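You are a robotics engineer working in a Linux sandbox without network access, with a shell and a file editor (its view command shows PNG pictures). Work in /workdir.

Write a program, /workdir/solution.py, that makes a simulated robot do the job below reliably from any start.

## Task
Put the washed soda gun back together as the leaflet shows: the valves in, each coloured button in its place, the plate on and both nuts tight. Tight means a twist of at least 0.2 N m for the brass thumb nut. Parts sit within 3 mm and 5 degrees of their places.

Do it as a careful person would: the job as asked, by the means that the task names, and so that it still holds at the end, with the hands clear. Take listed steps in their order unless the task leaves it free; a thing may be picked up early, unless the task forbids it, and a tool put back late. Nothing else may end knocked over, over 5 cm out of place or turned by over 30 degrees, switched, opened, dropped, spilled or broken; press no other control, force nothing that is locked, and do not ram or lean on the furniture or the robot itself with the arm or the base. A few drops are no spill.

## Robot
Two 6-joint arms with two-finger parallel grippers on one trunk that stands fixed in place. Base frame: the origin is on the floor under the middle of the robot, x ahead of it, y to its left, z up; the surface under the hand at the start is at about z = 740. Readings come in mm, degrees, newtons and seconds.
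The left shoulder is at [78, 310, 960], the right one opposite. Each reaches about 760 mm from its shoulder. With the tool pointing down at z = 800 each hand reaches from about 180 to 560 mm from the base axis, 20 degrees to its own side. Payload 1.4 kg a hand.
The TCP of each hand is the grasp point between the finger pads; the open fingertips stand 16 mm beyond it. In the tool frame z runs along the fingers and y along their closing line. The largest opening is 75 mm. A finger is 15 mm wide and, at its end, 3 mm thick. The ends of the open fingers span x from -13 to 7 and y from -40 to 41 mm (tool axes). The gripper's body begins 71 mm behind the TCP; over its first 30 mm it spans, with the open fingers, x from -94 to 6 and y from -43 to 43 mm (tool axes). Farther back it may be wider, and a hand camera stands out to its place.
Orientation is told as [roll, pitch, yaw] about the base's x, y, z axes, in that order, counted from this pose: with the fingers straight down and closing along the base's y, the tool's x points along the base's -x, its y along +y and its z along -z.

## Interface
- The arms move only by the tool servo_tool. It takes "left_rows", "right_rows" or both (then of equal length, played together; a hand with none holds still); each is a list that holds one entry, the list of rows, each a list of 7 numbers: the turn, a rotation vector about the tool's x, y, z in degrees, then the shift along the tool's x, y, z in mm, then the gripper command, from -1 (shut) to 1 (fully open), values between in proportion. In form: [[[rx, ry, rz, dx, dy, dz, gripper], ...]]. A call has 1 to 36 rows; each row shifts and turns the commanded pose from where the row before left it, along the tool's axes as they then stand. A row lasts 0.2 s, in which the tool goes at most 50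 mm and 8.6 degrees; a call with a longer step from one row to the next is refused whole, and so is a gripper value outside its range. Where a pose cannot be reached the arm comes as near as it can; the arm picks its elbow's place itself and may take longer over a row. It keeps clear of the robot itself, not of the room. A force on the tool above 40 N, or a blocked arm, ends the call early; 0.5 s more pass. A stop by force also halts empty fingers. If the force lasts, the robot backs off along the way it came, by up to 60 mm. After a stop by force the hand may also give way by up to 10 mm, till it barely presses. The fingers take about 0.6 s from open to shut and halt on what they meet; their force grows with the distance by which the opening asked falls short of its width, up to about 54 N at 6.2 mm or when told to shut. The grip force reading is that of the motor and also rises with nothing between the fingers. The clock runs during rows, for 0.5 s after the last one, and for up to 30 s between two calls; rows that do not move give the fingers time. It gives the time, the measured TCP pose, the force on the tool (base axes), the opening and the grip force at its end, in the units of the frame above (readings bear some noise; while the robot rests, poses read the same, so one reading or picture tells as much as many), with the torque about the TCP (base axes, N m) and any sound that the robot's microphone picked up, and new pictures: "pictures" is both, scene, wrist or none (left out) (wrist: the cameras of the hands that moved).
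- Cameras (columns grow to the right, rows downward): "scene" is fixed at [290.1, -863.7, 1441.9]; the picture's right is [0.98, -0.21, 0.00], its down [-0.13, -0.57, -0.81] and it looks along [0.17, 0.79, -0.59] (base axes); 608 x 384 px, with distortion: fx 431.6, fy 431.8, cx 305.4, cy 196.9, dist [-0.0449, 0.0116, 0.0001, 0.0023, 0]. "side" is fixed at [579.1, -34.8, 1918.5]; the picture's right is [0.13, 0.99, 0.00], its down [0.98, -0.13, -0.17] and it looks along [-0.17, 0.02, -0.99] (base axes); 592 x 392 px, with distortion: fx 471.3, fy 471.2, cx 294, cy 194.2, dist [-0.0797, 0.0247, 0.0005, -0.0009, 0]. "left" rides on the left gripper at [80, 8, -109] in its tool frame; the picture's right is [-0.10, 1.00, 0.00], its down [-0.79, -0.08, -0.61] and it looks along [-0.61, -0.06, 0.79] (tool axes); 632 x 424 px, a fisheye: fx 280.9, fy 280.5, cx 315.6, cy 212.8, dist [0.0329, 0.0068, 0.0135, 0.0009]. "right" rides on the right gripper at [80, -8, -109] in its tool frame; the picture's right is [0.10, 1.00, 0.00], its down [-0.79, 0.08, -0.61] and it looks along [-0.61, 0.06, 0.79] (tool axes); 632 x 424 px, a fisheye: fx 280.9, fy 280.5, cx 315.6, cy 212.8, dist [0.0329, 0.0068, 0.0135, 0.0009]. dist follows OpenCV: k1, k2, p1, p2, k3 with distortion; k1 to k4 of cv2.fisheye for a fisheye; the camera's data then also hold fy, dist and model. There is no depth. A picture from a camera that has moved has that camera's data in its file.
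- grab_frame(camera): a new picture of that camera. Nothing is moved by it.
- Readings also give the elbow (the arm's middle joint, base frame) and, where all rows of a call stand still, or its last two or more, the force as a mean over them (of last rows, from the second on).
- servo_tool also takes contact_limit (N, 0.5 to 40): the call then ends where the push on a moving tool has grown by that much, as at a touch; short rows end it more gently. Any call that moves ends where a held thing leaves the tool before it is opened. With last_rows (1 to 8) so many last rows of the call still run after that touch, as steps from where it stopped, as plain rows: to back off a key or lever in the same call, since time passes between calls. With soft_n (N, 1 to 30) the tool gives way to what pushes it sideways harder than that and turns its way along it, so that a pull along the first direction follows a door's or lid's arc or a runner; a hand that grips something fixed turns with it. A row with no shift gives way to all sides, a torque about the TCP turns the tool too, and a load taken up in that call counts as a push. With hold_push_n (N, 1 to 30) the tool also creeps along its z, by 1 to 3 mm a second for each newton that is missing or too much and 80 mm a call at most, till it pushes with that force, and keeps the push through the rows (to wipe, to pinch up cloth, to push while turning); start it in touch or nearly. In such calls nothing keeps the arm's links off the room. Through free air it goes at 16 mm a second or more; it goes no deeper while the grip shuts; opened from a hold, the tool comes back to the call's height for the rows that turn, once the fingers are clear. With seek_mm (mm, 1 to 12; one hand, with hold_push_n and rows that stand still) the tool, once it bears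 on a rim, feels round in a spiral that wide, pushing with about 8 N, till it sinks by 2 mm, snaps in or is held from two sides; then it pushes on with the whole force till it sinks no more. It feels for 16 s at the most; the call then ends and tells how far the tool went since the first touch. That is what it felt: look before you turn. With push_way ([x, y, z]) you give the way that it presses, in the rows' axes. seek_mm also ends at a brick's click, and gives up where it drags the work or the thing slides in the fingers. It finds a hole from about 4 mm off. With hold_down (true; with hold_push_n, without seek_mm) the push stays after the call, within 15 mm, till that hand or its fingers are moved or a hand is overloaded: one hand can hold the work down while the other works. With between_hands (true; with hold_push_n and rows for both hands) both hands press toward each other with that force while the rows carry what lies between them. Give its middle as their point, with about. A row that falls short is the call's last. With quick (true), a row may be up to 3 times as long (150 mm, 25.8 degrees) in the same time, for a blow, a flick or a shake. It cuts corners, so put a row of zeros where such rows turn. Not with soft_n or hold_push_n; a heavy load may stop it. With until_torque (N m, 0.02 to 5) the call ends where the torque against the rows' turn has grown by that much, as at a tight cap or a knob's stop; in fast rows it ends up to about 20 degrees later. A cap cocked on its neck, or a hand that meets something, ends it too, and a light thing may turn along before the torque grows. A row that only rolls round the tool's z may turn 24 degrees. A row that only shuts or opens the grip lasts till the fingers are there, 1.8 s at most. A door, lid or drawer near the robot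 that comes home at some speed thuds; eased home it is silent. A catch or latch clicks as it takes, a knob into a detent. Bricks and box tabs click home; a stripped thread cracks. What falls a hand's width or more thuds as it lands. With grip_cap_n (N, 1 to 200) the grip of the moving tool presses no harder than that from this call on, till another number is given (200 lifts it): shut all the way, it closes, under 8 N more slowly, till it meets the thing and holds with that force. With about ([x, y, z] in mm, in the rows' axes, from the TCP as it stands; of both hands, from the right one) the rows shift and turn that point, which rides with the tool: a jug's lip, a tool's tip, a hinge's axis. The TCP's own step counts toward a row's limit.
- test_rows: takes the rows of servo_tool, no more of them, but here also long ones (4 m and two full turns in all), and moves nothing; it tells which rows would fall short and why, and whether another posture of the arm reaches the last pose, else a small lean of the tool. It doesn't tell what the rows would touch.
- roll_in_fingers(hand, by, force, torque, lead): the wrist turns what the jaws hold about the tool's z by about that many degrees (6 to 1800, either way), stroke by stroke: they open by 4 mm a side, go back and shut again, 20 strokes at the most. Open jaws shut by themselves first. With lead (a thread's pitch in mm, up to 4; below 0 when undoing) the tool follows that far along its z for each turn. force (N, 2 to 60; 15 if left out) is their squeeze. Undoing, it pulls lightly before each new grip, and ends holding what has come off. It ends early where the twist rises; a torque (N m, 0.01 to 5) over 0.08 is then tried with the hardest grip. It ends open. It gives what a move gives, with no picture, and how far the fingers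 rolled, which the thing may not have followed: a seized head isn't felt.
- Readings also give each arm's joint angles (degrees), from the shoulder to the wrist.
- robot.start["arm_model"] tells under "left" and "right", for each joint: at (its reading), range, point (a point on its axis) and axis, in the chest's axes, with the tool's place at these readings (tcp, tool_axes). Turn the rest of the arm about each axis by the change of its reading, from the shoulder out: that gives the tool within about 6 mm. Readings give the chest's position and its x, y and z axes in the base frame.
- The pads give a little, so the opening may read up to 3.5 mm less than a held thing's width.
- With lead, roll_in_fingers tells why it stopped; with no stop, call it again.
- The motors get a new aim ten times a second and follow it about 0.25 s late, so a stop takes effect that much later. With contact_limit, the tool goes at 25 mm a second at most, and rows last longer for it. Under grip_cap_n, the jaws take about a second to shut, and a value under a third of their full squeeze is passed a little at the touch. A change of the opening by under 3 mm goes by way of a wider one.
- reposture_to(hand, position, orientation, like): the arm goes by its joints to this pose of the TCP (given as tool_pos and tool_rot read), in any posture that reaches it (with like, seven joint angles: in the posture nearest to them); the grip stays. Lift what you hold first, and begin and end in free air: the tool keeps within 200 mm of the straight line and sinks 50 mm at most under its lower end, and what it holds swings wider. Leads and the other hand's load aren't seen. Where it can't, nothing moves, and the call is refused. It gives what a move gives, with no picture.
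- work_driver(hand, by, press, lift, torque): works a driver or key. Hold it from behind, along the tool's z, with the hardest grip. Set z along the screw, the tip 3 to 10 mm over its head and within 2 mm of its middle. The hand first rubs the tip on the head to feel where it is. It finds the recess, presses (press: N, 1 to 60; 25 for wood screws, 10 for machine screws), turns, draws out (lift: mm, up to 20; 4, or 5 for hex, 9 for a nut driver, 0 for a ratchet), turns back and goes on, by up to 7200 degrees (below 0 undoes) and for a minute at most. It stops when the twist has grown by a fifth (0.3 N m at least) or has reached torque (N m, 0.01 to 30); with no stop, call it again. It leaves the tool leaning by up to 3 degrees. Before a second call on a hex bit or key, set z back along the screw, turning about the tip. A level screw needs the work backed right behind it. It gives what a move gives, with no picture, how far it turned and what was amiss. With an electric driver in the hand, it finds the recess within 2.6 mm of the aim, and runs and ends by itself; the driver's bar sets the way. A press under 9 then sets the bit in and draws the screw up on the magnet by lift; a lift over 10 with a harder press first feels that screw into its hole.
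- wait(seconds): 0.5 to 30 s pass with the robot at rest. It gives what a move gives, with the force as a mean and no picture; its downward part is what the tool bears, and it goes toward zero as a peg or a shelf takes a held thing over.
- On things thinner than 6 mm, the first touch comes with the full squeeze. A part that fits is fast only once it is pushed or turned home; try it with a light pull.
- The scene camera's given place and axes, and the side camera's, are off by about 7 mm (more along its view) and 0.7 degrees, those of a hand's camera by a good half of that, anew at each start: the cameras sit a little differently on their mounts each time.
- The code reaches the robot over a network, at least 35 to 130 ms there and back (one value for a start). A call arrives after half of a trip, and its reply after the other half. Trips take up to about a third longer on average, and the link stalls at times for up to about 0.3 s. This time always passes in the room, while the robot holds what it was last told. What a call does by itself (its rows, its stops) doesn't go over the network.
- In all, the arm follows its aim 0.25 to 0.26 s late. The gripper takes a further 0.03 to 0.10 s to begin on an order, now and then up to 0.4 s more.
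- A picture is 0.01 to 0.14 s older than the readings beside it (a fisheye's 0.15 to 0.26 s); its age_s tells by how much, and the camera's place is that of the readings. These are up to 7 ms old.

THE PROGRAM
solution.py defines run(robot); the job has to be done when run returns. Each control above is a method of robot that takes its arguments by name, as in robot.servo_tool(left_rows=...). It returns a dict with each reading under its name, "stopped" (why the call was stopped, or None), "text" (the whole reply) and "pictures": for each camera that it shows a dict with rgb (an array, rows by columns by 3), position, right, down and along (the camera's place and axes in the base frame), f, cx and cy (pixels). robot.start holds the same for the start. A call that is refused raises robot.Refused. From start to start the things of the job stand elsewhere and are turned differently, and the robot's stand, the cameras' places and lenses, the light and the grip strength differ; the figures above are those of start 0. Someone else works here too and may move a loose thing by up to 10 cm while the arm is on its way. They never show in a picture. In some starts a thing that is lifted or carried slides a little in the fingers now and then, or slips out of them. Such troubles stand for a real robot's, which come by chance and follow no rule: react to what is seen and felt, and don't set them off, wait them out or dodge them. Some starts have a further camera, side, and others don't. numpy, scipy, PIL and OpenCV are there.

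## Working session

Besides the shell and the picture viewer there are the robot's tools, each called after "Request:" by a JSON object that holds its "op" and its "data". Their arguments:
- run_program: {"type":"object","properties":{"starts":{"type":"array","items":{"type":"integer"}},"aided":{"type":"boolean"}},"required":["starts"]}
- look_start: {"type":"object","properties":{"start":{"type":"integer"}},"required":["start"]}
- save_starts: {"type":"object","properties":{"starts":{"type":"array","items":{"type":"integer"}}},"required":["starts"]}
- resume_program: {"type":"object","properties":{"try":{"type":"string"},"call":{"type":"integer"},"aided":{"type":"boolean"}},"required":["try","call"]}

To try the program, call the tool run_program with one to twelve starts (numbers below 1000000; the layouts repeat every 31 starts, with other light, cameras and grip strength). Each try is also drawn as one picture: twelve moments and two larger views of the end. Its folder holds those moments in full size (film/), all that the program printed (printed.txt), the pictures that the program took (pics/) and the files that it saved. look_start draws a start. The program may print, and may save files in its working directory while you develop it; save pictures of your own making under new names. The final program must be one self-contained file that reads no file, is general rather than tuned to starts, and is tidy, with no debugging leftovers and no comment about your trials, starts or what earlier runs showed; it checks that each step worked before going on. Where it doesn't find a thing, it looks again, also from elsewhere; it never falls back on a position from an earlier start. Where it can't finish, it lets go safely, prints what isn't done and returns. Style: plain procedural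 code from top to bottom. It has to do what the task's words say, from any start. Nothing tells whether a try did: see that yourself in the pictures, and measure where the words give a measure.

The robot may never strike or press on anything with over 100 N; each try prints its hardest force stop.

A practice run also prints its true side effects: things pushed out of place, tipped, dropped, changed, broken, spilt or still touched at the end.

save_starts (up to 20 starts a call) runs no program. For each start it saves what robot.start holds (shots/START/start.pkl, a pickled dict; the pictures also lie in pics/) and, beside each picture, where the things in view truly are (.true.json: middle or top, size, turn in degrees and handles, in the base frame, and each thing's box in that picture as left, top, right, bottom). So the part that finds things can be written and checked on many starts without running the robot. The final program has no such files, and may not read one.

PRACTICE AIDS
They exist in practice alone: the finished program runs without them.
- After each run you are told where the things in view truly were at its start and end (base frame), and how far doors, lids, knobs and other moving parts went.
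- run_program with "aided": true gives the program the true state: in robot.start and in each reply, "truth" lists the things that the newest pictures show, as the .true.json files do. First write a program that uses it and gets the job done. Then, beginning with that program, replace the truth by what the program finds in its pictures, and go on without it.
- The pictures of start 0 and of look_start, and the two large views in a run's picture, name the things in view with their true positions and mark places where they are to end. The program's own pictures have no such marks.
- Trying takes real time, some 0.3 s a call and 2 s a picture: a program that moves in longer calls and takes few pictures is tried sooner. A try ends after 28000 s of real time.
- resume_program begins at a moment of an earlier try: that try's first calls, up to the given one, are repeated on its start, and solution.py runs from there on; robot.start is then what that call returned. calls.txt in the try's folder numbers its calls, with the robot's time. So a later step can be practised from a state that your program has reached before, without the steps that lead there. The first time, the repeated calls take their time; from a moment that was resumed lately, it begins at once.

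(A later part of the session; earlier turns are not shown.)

Request:
{"op": "run_program", "data": {"starts": [0,1,2,3,5,7,8,9,13,18,24,26], "aided": true}}

```text
start 0: the program ran to its end; ended at 1432 s after 721 calls; force stops 0; side effects: none; picture: runs/031_start0/film.png
truly, at the start (base frame, mm): soda gun body middle [488.0, 63.0, 805.0], turned -90.0 degrees; gun valve middle [257.0, 177.0, 753.0], turned 56.0 degrees; blue gun button middle [401.0, 66.0, 758.0], turned 94.0 degrees; gun valve middle [578.0, 234.0, 753.0], turned -150.0 degrees; brown gun button middle [314.0, -205.0, 758.0], turned 45.0 degrees; gun valve middle [555.0, 91.0, 763.0], turned -11.0 degrees; yellow gun button middle [557.0, -229.0, 758.0], turned 128.0 degrees; gun valve middle [573.0, 410.0, 745.0], turned -5.0 degrees; green gun button middle [300.0, -24.0, 758.0], turned 55.0 degrees; gun valve middle [363.0, 10.0, 763.0], turned 171.0 degrees; red gun button middle [284.0, -67.0, 758.0], turned 156.0 degrees; gun valve middle [559.0, 185.0, 763.0], turned 4.0 degrees; orange gun button middle [492.0, -308.0, 748.0], turned 2.0 degrees; button plate middle [353.0, 216.0, 761.0], turned -90.0 degrees; brass thumb nut middle [444.0, 219.0, 761.0], turned -23.0 degrees; brass thumb nut middle [373.0, -156.0, 761.0], turned -133.0 degrees
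truly, at the end (base frame, mm): soda gun body middle [402.0, 13.0, 805.0], turned -116.0 degrees; gun valve middle [439.0, 56.0, 834.0], turned 75.0 degrees; blue gun button middle [438.0, 56.0, 847.0], turned 96.0 degrees; gun valve middle [413.0, 68.0, 834.0], turned 172.0 degrees; brown gun button middle [426.0, 31.0, 847.0], turned 67.0 degrees; gun valve middle [401.0, 43.0, 834.0], turned -19.0 degrees; yellow gun button middle [414.0, 6.0, 847.0], turned 165.0 degrees; gun valve middle [389.0, 19.0, 834.0], turned -80.0 degrees; green gun button middle [414.0, 69.0, 847.0], turned 51.0 degrees; red gun button middle [401.0, 43.0, 847.0], turned 175.0 degrees; gun valve middle [414.0, 7.0, 834.0], turned -15.0 degrees; orange gun button middle [389.0, 18.0, 847.0], turned 41.0 degrees; button plate middle [414.0, 37.0, 844.0], turned -117.0 degrees; brass thumb nut middle [388.0, -15.0, 857.0], turned -145.0 degrees; brass thumb nut middle [440.0, 89.0, 857.0], turned -137.0 degrees; blue parts board middle [422.0, 65.0, 754.0], turned -90.0 degrees
done

start 1: the program ran to its end; ended at 768 s after 336 calls; force stops 0; side effects: none; picture: runs/031_start1/film.png
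truly, at the start (base frame, mm): soda gun body middle [543.0, 17.0, 805.0], turned 100.0 degrees; gun valve middle [520.0, 324.0, 763.0], turned -108.0 degrees; blue gun button middle [499.0, -187.0, 758.0], turned 159.0 degrees; gun valve middle [651.0, -5.0, 753.0], turned -20.0 degrees; brown gun button middle [638.0, 106.0, 748.0], turned -146.0 degrees; gun valve middle [326.0, 105.0, 763.0], turned -18.0 degrees; yellow gun button middle [411.0, -10.0, 758.0], turned -50.0 degrees; gun valve middle [338.0, 19.0, 763.0], turned 62.0 degrees; green gun button middle [542.0, -358.0, 748.0], turned 169.0 degrees; gun valve middle [590.0, 339.0, 753.0], turned -106.0 degrees; red gun button middle [457.0, -189.0, 758.0], turned -5.0 degrees; gun valve middle [349.0, -88.0, 763.0], turned 12.0 degrees; orange gun button middle [356.0, 58.0, 758.0], turned 158.0 degrees; button plate middle [400.0, 155.0, 761.0], turned -90.0 degrees; brass thumb nut middle [420.0, -384.0, 751.0], turned 112.0 degrees; brass thumb nut middle [482.0, -395.0, 751.0], turned -179.0 degrees
truly, at the end (base frame, mm): soda gun body middle [455.0, 8.0, 805.0], turned 56.0 degrees; gun valve middle [435.0, -46.0, 834.0], turned -159.0 degrees; blue gun button middle [412.0, -30.0, 847.0], turned 173.0 degrees; brown gun button middle [428.0, -6.0, 847.0], turned -168.0 degrees; gun valve middle [412.0, -30.0, 834.0], turned -40.0 degrees; yellow gun button middle [443.0, 16.0, 847.0], turned -66.0 degrees; gun valve middle [443.0, 16.0, 834.0], turned 70.0 degrees; green gun button middle [435.0, -46.0, 847.0], turned -168.0 degrees; gun valve middle [451.0, -23.0, 834.0], turned -138.0 degrees; red gun button middle [451.0, -23.0, 847.0], turned 31.0 degrees; gun valve middle [428.0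, -6.0, 834.0], turned 10.0 degrees; orange gun button middle [466.0, 0.0, 847.0], turned 163.0 degrees; button plate middle [400.0, 155.0, 761.0], turned -90.0 degrees; brass thumb nut middle [420.0, -384.0, 751.0], turned 112.0 degrees; brass thumb nut middle [482.0, -395.0, 751.0], turned -179.0 degrees; door lever middle [89.0, 672.0, 1021.0], turned to -0.0 degrees (shut 0.0, open 40.0)
truly, parts that move: door lever turns from 0 (shut) to 40 (open) degrees: -0 at the start, -0 to -0 on the way, -0 at the end
plate: a plate is out of reach
plate: a plate is out of reach
plate: a plate is out of reach
not done: plate, nut 1, tightening nut 1, nut 2, tightening nut 2

start 2: the program ran to its end; ended at 1843 s after 865 calls; force stops 0; side effects: none; picture: runs/031_start2/film.png
truly, at the start (base frame, mm): soda gun body middle [535.0, 153.0, 805.0], turned -90.0 degrees; gun valve middle [604.0, 162.0, 763.0], turned -45.0 degrees; blue gun button middle [353.0, -13.0, 758.0], turned 165.0 degrees; gun valve middle [602.0, 124.0, 763.0], turned 0.0 degrees; brown gun button middle [420.0, -147.0, 758.0], turned 87.0 degrees; gun valve middle [482.0, 475.0, 763.0], turned -152.0 degrees; yellow gun button middle [465.0, -125.0, 758.0], turned 119.0 degrees; gun valve middle [591.0, 459.0, 763.0], turned 111.0 degrees; green gun button middle [569.0, -172.0, 758.0], turned 158.0 degrees; gun valve middle [321.0, 137.0, 763.0], turned 87.0 degrees; red gun button middle [542.0, -217.0, 748.0], turned -35.0 degrees; gun valve middle [634.0, 383.0, 753.0], turned 2.0 degrees; orange gun button middle [454.0, 87.0, 758.0], turned 79.0 degrees; button plate middle [400.0, 305.0, 761.0], turned -90.0 degrees; brass thumb nut middle [356.0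, -64.0, 761.0], turned 163.0 degrees; brass thumb nut middle [455.0, 164.0, 761.0], turned 67.0 degrees
truly, at the end (base frame, mm): soda gun body middle [434.0, 5.0, 805.0], turned -105.0 degrees; blue gun button middle [462.0, 55.0, 847.0], turned 179.0 degrees; brown gun button middle [455.0, 28.0, 847.0], turned 25.0 degrees; gun valve middle [455.0, 27.0, 834.0], turned 151.0 degrees; yellow gun button middle [447.0, 2.0, 847.0], turned 89.0 degrees; gun valve middle [447.0, 1.0, 834.0], turned 53.0 degrees; green gun button middle [435.0, 62.0, 847.0], turned -171.0 degrees; red gun button middle [428.0, 36.0, 847.0], turned 9.0 degrees; gun valve middle [420.0, 8.0, 834.0], turned -43.0 degrees; orange gun button middle [420.0, 8.0, 847.0], turned 115.0 degrees; button plate middle [441.0, 32.0, 844.0], turned 75.0 degrees; brass thumb nut middle [457.0, 87.0, 857.0], turned 161.0 degrees; brass thumb nut middle [426.0, -25.0, 857.0], turned 14.0 degrees; blue parts board middle [469.0, 154.0, 754.0], turned -90.0 degrees
looking the table over: a button is not where it was
valve 3: the valve does not go on
done

start 3: the program ran to its end; ended at 1910 s after 898 calls; force stops 0; side effects: none; picture: runs/031_start3/film.png
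truly, at the start (base frame, mm): soda gun body middle [585.0, 53.0, 805.0], turned -90.0 degrees; gun valve middle [658.0, 397.0, 753.0], turned 82.0 degrees; blue gun button middle [596.0, -327.0, 748.0], turned 78.0 degrees; gun valve middle [405.0, 112.0, 763.0], turned 16.0 degrees; brown gun button middle [411.0, -54.0, 758.0], turned 137.0 degrees; gun valve middle [694.0, 98.0, 753.0], turned -158.0 degrees; yellow gun button middle [371.0, 37.0, 758.0], turned -174.0 degrees; gun valve middle [481.0, 47.0, 763.0], turned 97.0 degrees; green gun button middle [434.0, -165.0, 758.0], turned -39.0 degrees; gun valve middle [515.0, 138.0, 763.0], turned -122.0 degrees; red gun button middle [335.0, -162.0, 748.0], turned -75.0 degrees; gun valve middle [534.0, 212.0, 763.0], turned 91.0 degrees; orange gun button middle [619.0, -302.0, 749.0], turned -4.0 degrees; button plate middle [450.0, 205.0, 761.0], turned -90.0 degrees; brass thumb nut middle [542.0, -335.0, 751.0], turned -83.0 degrees; brass thumb nut middle [481.0, -161.0, 761.0], turned -69.0 degrees
truly, at the end (base frame, mm): soda gun body middle [397.0, 24.0, 804.0], turned -166.0 degrees; blue gun button middle [453.0, 24.0, 847.0], turned 99.0 degrees; brown gun button middle [425.0, 17.0, 846.0], turned 155.0 degrees; yellow gun button middle [399.0, 11.0, 846.0], turned 162.0 degrees; green gun button middle [446.0, 51.0, 847.0], turned -4.0 degrees; red gun button middle [419.0, 45.0, 846.0], turned 10.0 degrees; orange gun button middle [392.0, 38.0, 846.0], turned -175.0 degrees; button plate middle [423.0, 31.0, 843.0], turned 14.0 degrees; brass thumb nut middle [367.0, 16.0, 855.0], turned -55.0 degrees; brass thumb nut middle [479.0, 44.0, 857.0], turned -73.0 degrees; door lever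 middle [139.0, 722.0, 1021.0], turned to -0.0 degrees (shut 0.0, open 40.0)
truly, parts that move: door lever turns from 0 (shut) to 40 (open) degrees: -0 at the start, -0 to -0 on the way, -0 at the end
looking the table over: the button has left the fingers
red button: stopped in row 2 (right hand): the held thing left the tool; the commanded pose is now the measured one
red button: the fingers did not shut on the thing as they should
orange button: a button is not where it was
done

start 5: the program ran to its end; ended at 1419 s after 732 calls; force stops 0; side effects: none; picture: runs/031_start5/film.png
truly, at the start (base frame, mm): soda gun body middle [525.0, -32.0, 805.0], turned -89.0 degrees; gun valve middle [600.0, 131.0, 763.0], turned 44.0 degrees; blue gun button middle [402.0, -319.0, 758.0], turned 154.0 degrees; gun valve middle [543.0, 128.0, 763.0], turned -151.0 degrees; brown gun button middle [626.0, 41.0, 749.0], turned -102.0 degrees; gun valve middle [326.0, 31.0, 763.0], turned -126.0 degrees; yellow gun button middle [545.0, -353.0, 758.0], turned -71.0 degrees; gun valve middle [405.0, -4.0, 763.0], turned -51.0 degrees; green gun button middle [341.0, -257.0, 758.0], turned 120.0 degrees; gun valve middle [530.0, 280.0, 763.0], turned -69.0 degrees; red gun button middle [345.0, -312.0, 758.0], turned 50.0 degrees; gun valve middle [595.0, 160.0, 763.0], turned -97.0 degrees; orange gun button middle [366.0, -15.0, 758.0], turned 4.0 degrees; button plate middle [389.0, 119.0, 761.0], turned -89.0 degrees; brass thumb nut middle [418.0, -389.0, 751.0], turned 76.0 degrees; brass thumb nut middle [330.0, -128.0, 761.0], turned 104.0 degrees
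truly, at the end (base frame, mm): soda gun body middle [460.0, -93.0, 805.0], turned -123.0 degrees; gun valve middle [448.0, -86.0, 834.0], turned 19.0 degrees; blue gun button middle [502.0, -54.0, 847.0], turned -167.0 degrees; gun valve middle [479.0, -39.0, 834.0], turned -164.0 degrees; brown gun button middle [487.0, -78.0, 847.0], turned -35.0 degrees; gun valve middle [502.0, -54.0, 834.0], turned -149.0 degrees; yellow gun button middle [471.0, -101.0, 847.0], turned -61.0 degrees; gun valve middle [487.0, -78.0, 834.0], turned -75.0 degrees; green gun button middle [479.0, -39.0, 847.0], turned 167.0 degrees; gun valve middle [471.0, -101.0, 834.0], turned -99.0 degrees; red gun button middle [464.0, -62.0, 847.0], turned 84.0 degrees; gun valve middle [463.0, -62.0, 834.0], turned -131.0 degrees; orange gun button middle [448.0, -85.0, 847.0], turned -8.0 degrees; button plate middle [475.0, -70.0, 844.0], turned -123.0 degrees; brass thumb nut middle [443.0, -118.0, 857.0], turned 97.0 degrees; brass thumb nut middle [507.0, -22.0, 857.0], turned 61.0 degrees
blue button: the button has left the fingers
done

start 7: the program ran to its end; ended at 1428 s after 762 calls; force stops 0; side effects: none; picture: runs/031_start7/film.png
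truly, at the start (base frame, mm): soda gun body middle [602.0, 35.0, 803.0], turned 5.0 degrees; blue gun button middle [437.0, -266.0, 758.0], turned -54.0 degrees; gun valve middle [370.0, 270.0, 763.0], turned 164.0 degrees; brown gun button middle [522.0, -74.0, 758.0], turned -49.0 degrees; gun valve middle [497.0, 160.0, 763.0], turned -138.0 degrees; yellow gun button middle [322.0, -249.0, 758.0], turned -138.0 degrees; gun valve middle [450.0, 249.0, 763.0], turned 76.0 degrees; green gun button middle [406.0, -101.0, 758.0], turned 60.0 degrees; gun valve middle [370.0, 50.0, 763.0], turned -81.0 degrees; red gun button middle [443.0, -225.0, 758.0], turned -43.0 degrees; gun valve middle [495.0, 121.0, 763.0], turned 125.0 degrees; orange gun button middle [323.0, -163.0, 758.0], turned -84.0 degrees; button plate middle [389.0, 156.0, 761.0], turned -91.0 degrees; brass thumb nut middle [635.0, -70.0, 751.0], turned 120.0 degrees; brass thumb nut middle [396.0, -215.0, 761.0], turned -66.0 degrees; door lever middle [89.0, 672.0, 1021.0], turned to -0.0 degrees (shut 0.0, open 40.0)
truly, at the end (base frame, mm): soda gun body middle [441.0, 8.0, 805.0], turned 14.0 degrees; blue gun button middle [384.0, 8.0, 847.0], turned -13.0 degrees; gun valve middle [384.0, 8.0, 834.0], turned 120.0 degrees; brown gun button middle [411.0, 15.0, 847.0], turned -37.0 degrees; yellow gun button middle [438.0, 22.0, 847.0], turned -109.0 degrees; green gun button middle [391.0, -19.0, 847.0], turned 72.0 degrees; red gun button middle [417.0, -12.0, 847.0], turned -18.0 degrees; orange gun button middle [445.0, -5.0, 847.0], turned -81.0 degrees; button plate middle [414.0, 2.0, 844.0], turned 14.0 degrees; brass thumb nut middle [471.0, 16.0, 857.0], turned 89.0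 degrees; brass thumb nut middle [358.0, -13.0, 857.0], turned -70.0 degrees; door lever middle [89.0, 672.0, 1021.0], turned to -0.0 degrees (shut 0.0, open 40.0)
truly, parts that move: door lever turns from 0 (shut) to 40 (open) degrees: -0 at the start, -0 to -0 on the way, -0 at the end
valve 6: the valve does not go on
done

start 8: the program ran to its end; ended at 1509 s after 756 calls; force stops 0; side effects: none; picture: runs/031_start8/film.png
truly, at the start (base frame, mm): soda gun body middle [535.0, 3.0, 805.0], turned -90.0 degrees; gun valve middle [479.0, 253.0, 763.0], turned -121.0 degrees; blue gun button middle [425.0, 53.0, 758.0], turned 90.0 degrees; gun valve middle [493.0, 343.0, 753.0], turned -168.0 degrees; brown gun button middle [282.0, 36.0, 748.0], turned -71.0 degrees; gun valve middle [450.0, 294.0, 763.0], turned -170.0 degrees; yellow gun button middle [443.0, -269.0, 758.0], turned -21.0 degrees; gun valve middle [629.0, 239.0, 753.0], turned 104.0 degrees; green gun button middle [600.0, -211.0, 758.0], turned -168.0 degrees; gun valve middle [454.0, -60.0, 763.0], turned -40.0 degrees; red gun button middle [460.0, -137.0, 758.0], turned 7.0 degrees; gun valve middle [365.0, 277.0, 763.0], turned -16.0 degrees; orange gun button middle [359.0, -28.0, 758.0], turned 156.0 degrees; button plate middle [400.0, 155.0, 761.0], turned -90.0 degrees; brass thumb nut middle [548.0, -311.0, 761.0], turned 18.0 degrees; brass thumb nut middle [310.0, -44.0, 751.0], turned -118.0 degrees
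truly, at the end (base frame, mm): soda gun body middle [444.0, -107.0, 805.0], turned -116.0 degrees; gun valve middle [456.0, -114.0, 834.0], turned -162.0 degrees; blue gun button middle [481.0, -64.0, 847.0], turned 58.0 degrees; gun valve middle [456.0, -51.0, 834.0], turned 133.0 degrees; brown gun button middle [469.0, -89.0, 847.0], turned -152.0 degrees; gun valve middle [469.0, -89.0, 834.0], turned 136.0 degrees; yellow gun button middle [456.0, -115.0, 847.0], turned 16.0 degrees; green gun button middle [456.0, -51.0, 847.0], turned -140.0 degrees; gun valve middle [444.0, -77.0, 834.0], turned -39.0 degrees; red gun button middle [443.0, -77.0, 847.0], turned 18.0 degrees; gun valve middle [481.0, -64.0, 834.0], turned -68.0 degrees; orange gun button middle [432.0, -101.0, 847.0], turned 148.0 degrees; button plate middle [456.0, -83.0, 844.0], turned -116.0 degrees; brass thumb nut middle [431.0, -135.0, 857.0], turned 21.0 degrees; brass thumb nut middle [482.0, -31.0, 857.0], turned -126.0 degrees; door lever middle [89.0, 672.0, 1021.0], turned to -0.0 degrees (shut 0.0, open 40.0)
truly, parts that move: door lever turns from 0 (shut) to 40 (open) degrees: -0 at the start, -0 to -0 on the way, -0 at the end
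plate: stopped in row 8 (right hand): the held thing left the tool; the commanded pose is now the measured one
done

start 9: the program ran to its end; ended at 1683 s after 779 calls; force stops 0; side effects: none; picture: runs/031_start9/film.png
truly, at the start (base frame, mm): soda gun body middle [515.0, 158.0, 804.0], turned -174.0 degrees; gun valve middle [288.0, 63.0, 763.0], turned 48.0 degrees; blue gun button middle [442.0, -85.0, 758.0], turned -73.0 degrees; gun valve middle [524.0, 387.0, 753.0], turned 79.0 degrees; brown gun button middle [424.0, 61.0, 758.0], turned -158.0 degrees; gun valve middle [340.0, -63.0, 763.0], turned 115.0 degrees; yellow gun button middle [246.0, -45.0, 758.0], turned 60.0 degrees; gun valve middle [350.0, 113.0, 763.0], turned 100.0 degrees; green gun button middle [299.0, 18.0, 758.0], turned 110.0 degrees; gun valve middle [381.0, 358.0, 763.0], turned 71.0 degrees; red gun button middle [506.0, -133.0, 758.0], turned -52.0 degrees; gun valve middle [484.0, -49.0, 763.0], turned 171.0 degrees; orange gun button middle [228.0, 86.0, 758.0], turned 112.0 degrees; button plate middle [300.0, 205.0, 761.0], turned -90.0 degrees; brass thumb nut middle [517.0, 42.0, 761.0], turned 104.0 degrees; brass thumb nut middle [294.0, -267.0, 761.0], turned 55.0 degrees
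truly, at the end (base frame, mm): soda gun body middle [402.0, 7.0, 805.0], turned -124.0 degrees; gun valve middle [413.0, -1.0, 834.0], turned 41.0 degrees; blue gun button middle [444.0, 46.0, 847.0], turned -71.0 degrees; brown gun button middle [428.0, 23.0, 847.0], turned -174.0 degrees; gun valve middle [421.0, 61.0, 834.0], turned 131.0 degrees; yellow gun button middle [412.0, 0.0, 847.0], turned 35.0 degrees; gun valve middle [444.0, 45.0, 834.0], turned 101.0 degrees; green gun button middle [421.0, 61.0, 847.0], turned -66.0 degrees; gun valve middle [428.0, 22.0, 834.0], turned 24.0 degrees; red gun button middle [405.0, 38.0, 847.0], turned -23.0 degrees; gun valve middle [390.0, 15.0, 834.0], turned -169.0 degrees; orange gun button middle [389.0, 15.0, 847.0], turned 79.0 degrees; button plate middle [417.0, 31.0, 844.0], turned -124.0 degrees; brass thumb nut middle [385.0, -18.0, 857.0], turned 77.0 degrees; brass thumb nut middle [450.0, 78.0, 857.0], turned 33.0 degrees; blue parts board middle [370.0, 55.0, 754.0], turned -90.0 degrees
looking the table over: stopped in row 9 (right hand): the held thing left the tool; the commanded pose is now the measured one
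green button: stopped in row 8 (right hand): the held thing left the tool; the commanded pose is now the measured one
green button: the fingers did not shut on the thing as they should
done

start 13: the program ran to its end; ended at 1947 s after 923 calls; force stops 1, the hardest at 40 N; side effects: none; picture: runs/031_start13/film.png
truly, at the start (base frame, mm): soda gun body middle [535.0, -47.0, 805.0], turned -90.0 degrees; gun valve middle [304.0, 52.0, 753.0], turned 77.0 degrees; blue gun button middle [386.0, -281.0, 758.0], turned 161.0 degrees; gun valve middle [412.0, -21.0, 763.0], turned 168.0 degrees; brown gun button middle [601.0, -424.0, 748.0], turned -33.0 degrees; gun valve middle [625.0, 183.0, 753.0], turned 123.0 degrees; yellow gun button middle [634.0, -89.0, 749.0], turned 81.0 degrees; gun valve middle [343.0, 153.0, 763.0], turned -125.0 degrees; green gun button middle [389.0, -140.0, 758.0], turned 108.0 degrees; gun valve middle [408.0, 224.0, 763.0], turned 155.0 degrees; red gun button middle [405.0, -409.0, 748.0], turned 169.0 degrees; gun valve middle [530.0, 272.0, 763.0], turned -36.0 degrees; orange gun button middle [460.0, -55.0, 758.0], turned -18.0 degrees; button plate middle [400.0, 105.0, 761.0], turned -90.0 degrees; brass thumb nut middle [301.0, -164.0, 752.0], turned -96.0 degrees; brass thumb nut middle [535.0, -223.0, 761.0], turned 32.0 degrees
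truly, at the end (base frame, mm): soda gun body middle [438.0, -81.0, 805.0], turned -123.0 degrees; gun valve middle [449.0, -89.0, 834.0], turned 41.0 degrees; blue gun button middle [480.0, -42.0, 847.0], turned 179.0 degrees; gun valve middle [480.0, -42.0, 834.0], turned 164.0 degrees; brown gun button middle [464.0, -65.0, 847.0], turned 6.0 degrees; gun valve middle [426.0, -74.0, 834.0], turned 117.0 degrees; yellow gun button middle [449.0, -89.0, 847.0], turned 154.0 degrees; green gun button middle [456.0, -26.0, 847.0], turned 120.0 degrees; red gun button middle [441.0, -50.0, 847.0], turned -102.0 degrees; gun valve middle [441.0, -50.0, 834.0], turned -63.0 degrees; orange gun button middle [426.0, -74.0, 847.0], turned 17.0 degrees; button plate middle [453.0, -58.0, 844.0], turned -123.0 degrees; brass thumb nut middle [422.0, -107.0, 857.0], turned -111.0 degrees; brass thumb nut middle [485.0, -9.0, 857.0], turned 35.0 degrees; door lever middle [89.0, 622.0, 1021.0], turned to -0.0 degrees (shut 0.0, open 40.0)
truly, parts that move: door lever turns from 0 (shut) to 40 (open) degrees: -0 at the start, -0 to -0 on the way, -0 at the end
valve 6: stopped in row 10 (left hand): the force on the tool passed its limit at 40 N (the readings are from after the stop); the commanded pose is now the measured one
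valve 6: the fingers did not shut on the thing as they should
done

start 18: the program ran to its end; ended at 727 s after 292 calls; force stops 0; side effects: none; picture: runs/031_start18/film.png
truly, at the start (base frame, mm): soda gun body middle [485.0, -47.0, 805.0], turned -90.0 degrees; gun valve middle [583.0, 74.0, 753.0], turned 66.0 degrees; blue gun button middle [569.0, -66.0, 758.0], turned -113.0 degrees; gun valve middle [602.0, 186.0, 753.0], turned -103.0 degrees; brown gun button middle [395.0, -153.0, 758.0], turned 148.0 degrees; gun valve middle [486.0, 299.0, 753.0], turned -5.0 degrees; yellow gun button middle [549.0, -366.0, 758.0], turned 154.0 degrees; gun valve middle [321.0, -24.0, 763.0], turned 2.0 degrees; green gun button middle [353.0, -86.0, 758.0], turned 1.0 degrees; gun valve middle [592.0, 140.0, 753.0], turned 162.0 degrees; red gun button middle [257.0, -235.0, 753.0], turned 91.0 degrees; gun valve middle [285.0, 156.0, 763.0], turned 86.0 degrees; orange gun button middle [297.0, -209.0, 758.0], turned -90.0 degrees; button plate middle [350.0, 105.0, 761.0], turned -90.0 degrees; brass thumb nut middle [289.0, -128.0, 761.0], turned -39.0 degrees; brass thumb nut middle [511.0, -420.0, 751.0], turned -118.0 degrees
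truly, at the end (base frame, mm): soda gun body middle [453.0, -80.0, 805.0], turned -115.0 degrees; gun valve middle [440.0, -74.0, 834.0], turned 47.0 degrees; blue gun button middle [489.0, -37.0, 847.0], turned -130.0 degrees; gun valve middle [464.0, -24.0, 834.0], turned -132.0 degrees; brown gun button middle [477.0, -62.0, 847.0], turned 167.0 degrees; gun valve middle [465.0, -87.0, 834.0], turned -10.0 degrees; yellow gun button middle [465.0, -87.0, 847.0], turned -165.0 degrees; green gun button middle [463.0, -24.0, 847.0], turned -24.0 degrees; gun valve middle [452.0, -49.0, 834.0], turned 125.0 degrees; red gun button middle [257.0, -235.0, 753.0], turned 91.0 degrees; gun valve middle [489.0, -36.0, 834.0], turned 50.0 degrees; orange gun button middle [297.0, -209.0, 758.0], turned -90.0 degrees; button plate middle [350.0, 105.0, 761.0], turned -90.0 degrees; brass thumb nut middle [289.0, -128.0, 761.0], turned -39.0 degrees; brass thumb nut middle [511.0, -420.0, 751.0], turned -118.0 degrees; door lever middle [39.0, 622.0, 1021.0], turned to -0.0 degrees (shut 0.0, open 40.0)
truly, parts that move: door lever turns from 0 (shut) to 40 (open) degrees: -0 at the start, -0 to -0 on the way, -0 at the end
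red button: stopped in row 16 (right hand): the arm was blocked (arm near the robot's body); the commanded pose is now the measured one
red button: stopped in row 20 (right hand): the arm was blocked (arm near the robot's body); the commanded pose is now the measured one
red button: stopped in row 20 (right hand): the arm was blocked (arm near the robot's body); the commanded pose is now the measured one
not done: red button, orange button, plate, nut 1, tightening nut 1, nut 2, tightening nut 2

start 24: the program ran to its end; ended at 1557 s after 760 calls; force stops 0; side effects: none; picture: runs/031_start24/film.png
truly, at the start (base frame, mm): soda gun body middle [621.0, -6.0, 803.0], turned -4.0 degrees; gun valve middle [582.0, 295.0, 763.0], turned 147.0 degrees; blue gun button middle [370.0, -170.0, 758.0], turned 126.0 degrees; gun valve middle [442.0, 346.0, 763.0], turned 3.0 degrees; brown gun button middle [308.0, -157.0, 748.0], turned -131.0 degrees; gun valve middle [608.0, -89.0, 763.0], turned 161.0 degrees; yellow gun button middle [474.0, -293.0, 749.0], turned -3.0 degrees; gun valve middle [649.0, 350.0, 753.0], turned -24.0 degrees; green gun button middle [450.0, -125.0, 758.0], turned 93.0 degrees; gun valve middle [354.0, 50.0, 763.0], turned -110.0 degrees; red gun button middle [571.0, -113.0, 758.0], turned 63.0 degrees; gun valve middle [633.0, 88.0, 753.0], turned 13.0 degrees; orange gun button middle [325.0, -64.0, 758.0], turned 113.0 degrees; button plate middle [400.0, 205.0, 761.0], turned -90.0 degrees; brass thumb nut middle [439.0, 96.0, 761.0], turned 62.0 degrees; brass thumb nut middle [429.0, 27.0, 761.0], turned -144.0 degrees
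truly, at the end (base frame, mm): soda gun body middle [480.0, 12.0, 805.0], turned -5.0 degrees; gun valve middle [481.0, 26.0, 834.0], turned 101.0 degrees; blue gun button middle [426.0, 30.0, 847.0], turned 145.0 degrees; brown gun button middle [454.0, 28.0, 847.0], turned -158.0 degrees; gun valve middle [424.0, 2.0, 834.0], turned 174.0 degrees; yellow gun button middle [481.0, 26.0, 847.0], turned 164.0 degrees; gun valve middle [451.0, -1.0, 834.0], turned -66.0 degrees; green gun button middle [424.0, 3.0, 847.0], turned 125.0 degrees; gun valve middle [453.0, 28.0, 834.0], turned -109.0 degrees; red gun button middle [451.0, 0.0, 847.0], turned 87.0 degrees; gun valve middle [480.0, -3.0, 834.0], turned 9.0 degrees; orange gun button middle [479.0, -3.0, 847.0], turned 124.0 degrees; button plate middle [453.0, 14.0, 844.0], turned -4.0 degrees; brass thumb nut middle [395.0, 18.0, 857.0], turned 23.0 degrees; brass thumb nut middle [510.0, 9.0, 857.0], turned 39.0 degrees; door lever middle [89.0, 722.0, 1021.0], turned to -0.0 degrees (shut 0.0, open 40.0)
truly, parts that move: door lever turns from 0 (shut) to 40 (open) degrees: -0 at the start, -0 to -0 on the way, -0 at the end
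nut 2: a nut is not where it was
done

start 26: the program ran to its end; ended at 1712 s after 813 calls; force stops 0; side effects: none; picture: runs/031_start26/film.png
truly, at the start (base frame, mm): soda gun body middle [500.0, 64.0, 805.0], turned -92.0 degrees; gun valve middle [568.0, 420.0, 753.0], turned 16.0 degrees; blue gun button middle [603.0, -151.0, 758.0], turned -15.0 degrees; gun valve middle [602.0, 304.0, 763.0], turned -169.0 degrees; brown gun button middle [653.0, 39.0, 748.0], turned -97.0 degrees; gun valve middle [459.0, 293.0, 763.0], turned 103.0 degrees; yellow gun button middle [354.0, -85.0, 758.0], turned -17.0 degrees; gun valve middle [633.0, 220.0, 745.0], turned 80.0 degrees; green gun button middle [507.0, -255.0, 758.0], turned -7.0 degrees; gun valve middle [474.0, 253.0, 763.0], turned 98.0 degrees; red gun button middle [596.0, -325.0, 748.0], turned -154.0 degrees; gun valve middle [641.0, 89.0, 753.0], turned -122.0 degrees; orange gun button middle [398.0, -204.0, 758.0], turned 177.0 degrees; button plate middle [399.0, 205.0, 761.0], turned -90.0 degrees; brass thumb nut middle [631.0, -38.0, 751.0], turned 94.0 degrees; brass thumb nut middle [462.0, -272.0, 761.0], turned 154.0 degrees
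truly, at the end (base frame, mm): soda gun body middle [434.0, -1.0, 805.0], turned -112.0 degrees; gun valve middle [446.0, -7.0, 834.0], turned -37.0 degrees; blue gun button middle [468.0, 45.0, 847.0], turned 12.0 degrees; gun valve middle [441.0, 55.0, 834.0], turned 173.0 degrees; brown gun button middle [457.0, 19.0, 847.0], turned -42.0 degrees; gun valve middle [468.0, 45.0, 834.0], turned 83.0 degrees; yellow gun button middle [447.0, -7.0, 847.0], turned -59.0 degrees; gun valve middle [421.0, 4.0, 834.0], turned 33.0 degrees; green gun button middle [441.0, 55.0, 847.0], turned 35.0 degrees; gun valve middle [457.0, 19.0, 834.0], turned 69.0 degrees; red gun button middle [431.0, 29.0, 847.0], turned -111.0 degrees; gun valve middle [431.0, 29.0, 834.0], turned -151.0 degrees; orange gun button middle [421.0, 4.0, 847.0], turned -151.0 degrees; button plate middle [444.0, 25.0, 844.0], turned -112.0 degrees; brass thumb nut middle [423.0, -30.0, 857.0], turned 113.0 degrees; brass thumb nut middle [466.0, 78.0, 857.0], turned 172.0 degrees
looking the table over: a button is not where it was
yellow button: the fingers did not shut on the thing as they should
done
```

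```bash
cd /workdir; cat lg; cat src/e_plan.py
```

```text
#!/bin/bash
# lg run_start from to [pattern-to-drop]
awk -F/ -v a=$2 -v b=$3 '$1>=a && $1<=b' runs/$1/log.txt | awk '/  view /{v=$NF; next} {print "v" v, $0}' | grep -v "${4:- \. }" | sed 's/  */ /g; s/\[ /[/g; s/ \]/]/g; s/np.float64//g' | cut -c1-${W:-190}


# ---------------------------------------------------------------- planning grips

# Where each thing is gripped: height on its axis, how far the fingertips pass that, and its width there.
HOLDS = {'valve': (9.5, 3.5, 12), 'button': (3, 5, 17), 'nut': (5, 6, 25), 'plate': (0, 4, 58)}
FLANGE_HOLD, STUD_HOLD = (-7.7, 5, 21), (16, 8, 6)
# Height of each part's middle over the gun's top when it is put on, and how far it slides in on the way there.
SEATING = {'valve': (-3, 16.5), 'button': (10, 8.5), 'plate': (6.5, 19), 'nut': (26, 8)}
# How far from upright each part may be let go and still stand.
STEADY = {'valve': 3, 'button': 18, 'nut': 7, 'plate': 3}
LEANS = np.arange(-40, 51, 5.0)


def pad_point(lean, depth):
    """The point amid the pads that is this much higher than their lowest corner."""
    down = about(Y, lean) @ Z
    tip = np.multiply.outer(1.5 + lean / 10, X) + 16.5 * Z
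    lowest = np.maximum(down @ [FINGER_FRONT, 0, 16.5], down @ [-3.5, 0, 16.5])
    return tip + (lowest - (tip * down).sum(-1) - depth)[..., None] * down


def pose_costs(hand, p, R, width, things, headroom=40):
    """How awkward each of these poses is to come down to; infinite where it cannot be done."""
    room = np.minimum(joints_at(hand, p, R)[1], joints_at(hand, p + headroom * Z, R)[1])
    costs, fine = np.full(len(p), np.inf), np.flatnonzero(room > 3)
    balls = hand_balls(hand, width)
    for rise in (0, RISE / 2, RISE):
        crowd = crowding(balls, p[fine] + rise * Z, R[fine], things)
        costs[fine] = np.where(crowd < 0.72, (costs[fine] if rise else 8 / room[fine]) + crowd ** 2, np.inf)
        fine = fine[crowd < 0.72]
    return costs


def grip_poses(part, heading, lean):
    """For hands that point these ways: the tool's poses, the part's axis once the jaws have squared it, and its width."""
    kind, R = part['kind'], attitude(heading, lean)
    height, depth, width = FLANGE_HOLD if kind == 'button' and tilt_of(part) > 135 else HOLDS[kind]
    axis = part['R'][:, 2] @ R
    endwise = np.abs(axis[..., 1:2]) > 0.8
    contact = part['p'] + height * part['R'][:, 2] * ~endwise
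    depth = np.minimum(depth, contact[..., 2] - ground_at(part['p']) - 1.8) if kind != 'plate' else depth
    squared = unit(axis * np.where(endwise, Y, X + Z))
    width = np.where(endwise[..., 0], np.ptp(SOLIDS[kind][:, 2:4]), width)
    return contact - rotated(R, pad_point(lean, depth)), R, squared, width


def mishaps(hand, p, R, middle, things):
    """The cost of grips that would pinch a neighbour of the part, or in which the gun hides it from the camera."""
    neighbours = [thing for thing in things if any(thing is part for part in job.loose)]
    costs = np.where(crowding(hand_balls(hand, 0), p, R, neighbours, 0) < 0.72, 0, np.inf)
    if any(thing is job.gun for thing in things):
        eyes = p + R @ job.mount[hand]['p']
        costs += 10 * np.any([hidden_by(job.gun, eyes + rise * Z, middle + offset) for rise in (0, 40)
                              for offset in 9 * axes_at(90, 90)], axis=0)
    return costs


def ways_to_hold(hand, part, things):
    """All grips that this hand can take on a loose part, the handiest first."""
    plate = part['kind'] == 'plate'
    heading, lean = combinations(bearing(part['R'][:, 0 if plate else 2]) + np.arange(0, 360, 180 if plate else 10), LEANS)
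    p, R, axis, width = grip_poses(part, heading, lean)
    askew = angle_between(rotated(R, axis), part['R'][:, 2])
    opening = np.minimum(width + 12 + askew / 2, 75)
    costs = np.full(len(p), np.inf)
    for wide in np.unique(np.ceil(opening[askew < 22] / 4) * 4):
        alike = (askew < 22) & (np.ceil(opening / 4) * 4 == wide)
        costs[alike] = pose_costs(hand, p[alike], R[alike], wide, things)
    costs += (askew / 12) ** 2 + (joints_at(hand, p, R)[0][:, 5] / 90) ** 2 + np.abs(axis[:, 1])
    fine = costs < np.inf
    costs[fine] += mishaps(hand, p[fine], R[fine], part['p'], things)
    return [dict(hand=hand, heading=heading[k], lean=lean[k], p=p[k], R=R[k], axis=axis[k], width=width[k],
                 opening=opening[k], middle=(part['p'] - p[k]) @ R[k], cost=costs[k])
            for k in np.argsort(costs) if costs[k] < np.inf]


def distinct_grips(part):
    """The handiest grip of each hand for each way in which the part can sit in the fingers."""
    grips = {}
    for hand in HANDS:
        for grip in ways_to_hold(hand, part, obstacles([part])):
            along = grip['R'][:, 0] @ part['R'][:, 2] > 0 and tilt_of(part) > 15
            grips.setdefault((hand, grip['lean'], along, round(grip['axis'][1])), grip)
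    return list(grips.values())


def seated(seat):
    """A part as it stands when it has been put on this seat."""
    return new_thing(seat['kind'], place_on(job.gun, seat['place'] + SEATING[seat['kind']][0] * Z), job.gun['R'])


def ways_to_seat(grip, part, seat):
    """Tool axes that bring a gripped part to its seat on the gun, with their costs."""
    lean = np.degrees(np.arctan2(-grip['axis'][0], -grip['axis'][2]))
    if abs(grip['axis'][1]) > 0.5 or not -20 <= lean <= 32:
        return np.eye(3)[None], np.array([np.inf])
    R = job.gun['R'] @ attitude(np.arange(0, 360, 180 if part['kind'] == 'plate' else 10), lean)
    p = seated(seat)['p'] - R @ grip['middle']
    costs = pose_costs(grip['hand'], p, R, grip['width'] + 5, obstacles([part]), SEATING[part['kind']][1] + 45)
    return R, costs + ((lean - 8) / 14) ** 2 + (joints_at(grip['hand'], p, R)[0][:, 5] / 90) ** 2


def plan_seating(part, seat):
    """The best way to take a part straight to its seat, as its cost, the grip and the tool's axes there."""
    best = np.inf, None, None
    for grip in distinct_grips(part):
        R, costs = ways_to_seat(grip, part, seat)
        if grip['cost'] + costs.min() < best[0]:
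            best = grip['cost'] + costs.min(), grip, R[costs.argmin()]
    return best


def from_shoulders(points):
    return np.array([length((points - SHOULDER[hand])[..., :2]) for hand in HANDS])


def free_spots(part, shunned):
    """Places to set a part down, with their costs: flat, in the open and near a hand that also reaches the gun."""
    x, y = combinations(np.arange(300, 520, 20.0), np.arange(-420, 420, 20.0))
    spots, size = np.c_[x, y, 0 * x + 780], RADIUS[part['kind']]
    grounds = np.array([ground_at(spots + (size + 12) * way) for way in axes_at(90, 45)])
    spots[:, 2] = ground_at(spots)
    gaps = [distance_to(one, spots + 10 * Z) for one in job.loose if one is not part]
    gaps += [distance_to(gun, spots + 10 * Z) - 45 for gun in [job.gun, *shunned]]
    gap = np.min(gaps, axis=0) - size
    reach = np.maximum(from_shoulders(spots) - 430, 0) + np.maximum(330 - from_shoulders(spots), 0)
    reach += 2 * np.maximum(from_shoulders(job.gun['p']) - 530, 0)[:, None] * (not shunned)
    costs = (reach.min(0) / 40) ** 2 + np.maximum(70 - gap, 0) / 20 + np.maximum(360 - x, 0) / 30 + 2 * (spots[:, 2] < BOARD - 3)
    fine = (np.abs(grounds - spots[:, 2]).max(0) < 1) & (spots[:, 2] < BOARD + 3) & (gap > 15)
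    fine &= (((spots - job.board['p']) @ job.board['R'])[:, 1] > -150) & (distance_to(job.board, spots) < 60)
    return spots[fine], costs[fine]


def can_be_raised(part, middles, axes):
    """Tells for places of a lying part whether a hand can take it so that it stands up when the hand leans the other way."""
    both = attitude(bearing(axes) + 180, 45), attitude(bearing(axes), -40)
    return np.any([np.maximum(*(pose_costs(hand, middles + 11 * Z, R, width, obstacles([part])) for width in (0, 40))) < 2.5
                   for hand in HANDS for R in both], axis=0)


def way_to_set_down(grip, part, upright, spots, spot_costs):
    """How to set a gripped part down on its foot or its side: the cost, the tool's axes and the place of the part."""
    kind, hand = part['kind'], grip['hand']
    tilts = angle_between(attitude(0, LEANS) @ grip['axis'], Z)
    amiss = tilts / STEADY[kind] if upright else np.abs(tilts - LYING_TILT.get(kind, np.inf)) / 28
    merit = 2 * amiss + (LEANS / 70) ** 2
    if amiss[merit.argmin()] > 1 or not len(spots):
        return np.inf, None, None
    handy = np.argsort(spot_costs + np.maximum(from_shoulders(spots)[HANDS.index(hand)] - 430, 0) / 40)[:80:3]
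    k, heading = combinations(handy, np.arange(-120, 121, 20))
    R = attitude(heading, LEANS[merit.argmin()] + 0 * heading)
    axes = R @ grip['axis']
    middles = spots[k] + resting_height(kind, axes[0]) * Z
    p = middles - R @ grip['middle']
    costs = pose_costs(hand, p + Z, R, grip['width'] + 14, obstacles([part]))
    costs += merit.min() + spot_costs[k] + (joints_at(hand, p, R)[0][:, 5] / 90) ** 2
    costs += 0 if upright else np.where(can_be_raised(part, middles, axes), 50, 70 if tilt_of(part) > 135 else np.inf)
    return costs.min(), R[costs.argmin()], middles[costs.argmin()]


def plan_relay(part, shunned=()):
    """The best grip to stand a part on a free spot or, failing that, to lay it there so that it can then be stood up."""
    spots, best = free_spots(part, shunned), (np.inf, None)
    grips = sorted(distinct_grips(part), key=lambda grip: grip['cost'])
    for upright in (True, False) if tilt_of(part) > 15 else (True,):
        for grip in grips:
            if grip['cost'] + 50 * (not upright) < best[0]:
                best = min(best, (grip['cost'] + way_to_set_down(grip, part, upright, *spots)[0], grip), key=lambda way: way[0])
    return best[1]


# ---------------------------------------------------------------- planning where the gun goes
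# The gun is too heavy to carry. Eased up by one stud it trails after the hand like a cart; places
# and directions on the table are complex numbers here.

TRAIL = {0: 140.0, 1: -70.0}


def flat(points):
    return points[..., 0] + 1j * points[..., 1]


def gap_to_gun(centre, way, points):
    """How far points on the table are from the gun's foot, for each of its poses."""
    local = (points - centre[..., None]) / way[..., None]
    return np.hypot(np.maximum(np.abs(local.real - 25) - 123, 0), np.maximum(np.abs(local.imag) - 45, 0))


def trailed(stud, pulls):
    """The gun's places and directions after each 10 mm by which a stud is drawn these ways."""
    start, end = flat(place_on(job.gun, [STUDS[stud], TRAIL[stud] * X]))
    centres, ways = [], []
    for step in range(25):
        head = start + 10 * step * pulls
        way = (end - head) / np.abs(end - head) * np.sign(TRAIL[stud])
        end = head + way * (TRAIL[stud] - STUDS[stud, 0])
        centres, ways = centres + [head - way * STUDS[stud, 0]], ways + [way]
    return np.array(centres), np.array(ways)


def on_board(centre, way):
    """The corners of the gun's foot in the board's axes, for each of its poses."""
    corners = centre[..., None] + way[..., None] * np.array([-98 + 45j, -98 - 45j, 148 + 45j, 148 - 45j])
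    return (corners - flat(job.board['p'])) / flat(job.board['R'][:, 0])


def overhang(centre, way):
    """How far each corner of the gun's foot is beyond the board's edge."""
    corners = on_board(centre, way)
    return np.maximum(np.abs(corners.real) - SOLIDS['board'][0, 4], np.abs(corners.imag) - SOLIDS['board'][0, 5])


def climbing(centres, ways):
    """Tells for each of the gun's poses on its way whether a foot is about to come up onto the board."""
    over = overhang(centres, ways)
    return ((over > -10) & (over < 45) & (np.gradient(over, axis=0) < -0.5) & (over[0] > 0)).any(-1)


def corridors(part):
    """Some ways to a part as if the gun were not there, each as the low balls of the hand: places and radii."""
    grips = [grip for hand in HANDS for grip in ways_to_hold(hand, part, obstacles([part, job.gun, *job.gun['riders']]))]
    found = []
    for grip in grips[::len(grips) // 12 + 1]:
        balls = hand_balls(grip['hand'], grip['opening'])[::-1]
        balls = np.vstack([balls[:13], balls[13::6]])
        low = place_on(grip, balls[:, :3])[:, 2] - balls[:, 3] < GUN_TOP + 25
        found.append((flat(place_on(grip, balls[low, :3])), balls[low, 3]))
    return found


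def gun_costs(centre, way, ways_in, plate_hands):
    """How unhandy the gun is at these poses for the hands, and how many of the ways to each part it bars."""
    reach = np.array([np.abs(centre - flat(SHOULDER[hand])) for hand in HANDS])
    for_plate = np.max([joints_at(hand, np.stack([centre.real, centre.imag, 0 * way.real + GUN_TOP + 75], -1),
                                  attitude(np.angle(way, deg=True) + flip, 15))[1] for hand in plate_hands for flip in (0, 180)], axis=0)
    cost = np.maximum(reach.min(0) - 470, 0) / 8 + np.maximum(reach.max(0) - 500, 0) / 25 + np.maximum(15 - for_plate, 0) / 2
    cost += 0.5 * (overhang(centre, way).max(-1) > 10) + 9 * (on_board(centre, way).imag.min(-1) < -150) + np.maximum(420 - centre.real, 0) / 10
    barred = [np.all([(gap_to_gun(centre, way, places) - radii).min(-1) < 10 for places, radii in ways], axis=0)
              if ways else centre != centre for ways in ways_in]
    return cost, np.stack(barred, -1)


def grips_on_stud(stud, shift):
    """The best hand and tool axes to draw a stud this far, with their cost."""
    heading, lean = combinations(np.arange(-90, 91, 15), np.arange(10, 51, 10.0))
    R, best = attitude(heading, lean), (np.inf, None, None)
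    p = place_on(job.gun, STUDS[stud] + STUD_HOLD[0] * Z) - rotated(R, pad_point(lean, STUD_HOLD[1]))
    for hand in HANDS:
        costs = pose_costs(hand, p, R, 22, obstacles()) + (lean / 30) ** 2 + (joints_at(hand, p, R)[0][:, 5] / 50) ** 2
        costs[np.minimum(joints_at(hand, p + shift, R)[1], joints_at(hand, p + 2 * RISE * Z, R)[1]) < 14] = np.inf
        best = (costs.min(), hand, (heading[costs.argmin()], lean[costs.argmin()])) if costs.min() < best[0] else best
    return best


def plan_drag():
    """The pull that makes the gun handiest, if one is worth it: stud, shift, the gun's poses and the parts in its way."""
    parts = [part for part in job.loose if part is not job.plate]
    ways_in = [corridors(part) for part in parts]
    plate_hands = [hand for hand in HANDS if any(job.plate is one for one in job.loose)
                   and any(0 <= grip['lean'] <= 25 for grip in ways_to_hold(hand, job.plate, [ROBOT, job.board]))] or HANDS
    fixed = [place_on(job.board, top_outline(solid, 15)[:, :3]) for solid in SOLIDS['board'][1:]]
    fixed += [place_on(part, top_outline(SOLIDS['plate'][0], 15)[:, :3]) for part in job.loose if part is job.plate]
    pulls, options = np.exp(1j * np.radians(np.arange(0, 360, 15))), []
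    for stud in (0, 1):
        centre, way = trailed(stud, pulls)
        cost, barred = gun_costs(centre, way, ways_in, plate_hands)
        gaps = gap_to_gun(centre, way, flat(np.array([part['p'] for part in parts]))) - [RADIUS[part['kind']] for part in parts]
        swept = np.logical_or.accumulate(gaps < np.minimum(gaps[0, 0] - 3, 15 + 12 * climbing(centre, way)[..., None]))
        now = cost[0, 0] + 8 * barred[0, 0].sum()
        cost += 8 * (barred & ~swept).sum(-1) + 0.7 * swept.sum(-1) + 1.5 + 0.7 * stud + np.arange(25)[:, None] / 25
        gaps = gap_to_gun(centre, way, flat(np.vstack(fixed)))
        cost[np.logical_or.accumulate((gaps < np.minimum(gaps[0, 0] - 1, 18)).any(-1)) | (swept & barred[0, 0]).any(-1)] = np.inf
        cost[:2] = cost[:, (pulls / way[0]).real * np.sign(TRAIL[stud]) > 0.3] = np.inf
        options += [(cost[k, i], stud, 10 * k * np.array([pulls[i].real, pulls[i].imag, 0]), centre[:k + 1, i], way[:k + 1, i], swept[k, i])
                    for k, i in zip(*np.nonzero(cost < now - job.drags - 3 * len(job.gun['riders'])))]
    trace('gun cost', now, 'barred', barred[0, 0].sum(), 'options', len(options))  #DEV
    for cost, stud, shift, centres, ways, swept in sorted(options, key=lambda option: option[0])[:150]:
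        if grips_on_stud(stud, shift)[0] < np.inf:
            poses = [new_thing('gun', [c.real, c.imag, GUN_TOP], about(Z, np.angle(w, deg=True))) for c, w in zip(centres, ways)]
            trace('drag', cost, stud, shift, 'to', poses[-1]['p'], bearing(poses[-1]['R'][:, 0]), 'blockers', swept.sum())  #DEV
            return stud, shift, poses[::-2], [part for part, hit in zip(parts, swept) if hit]
    return None
```

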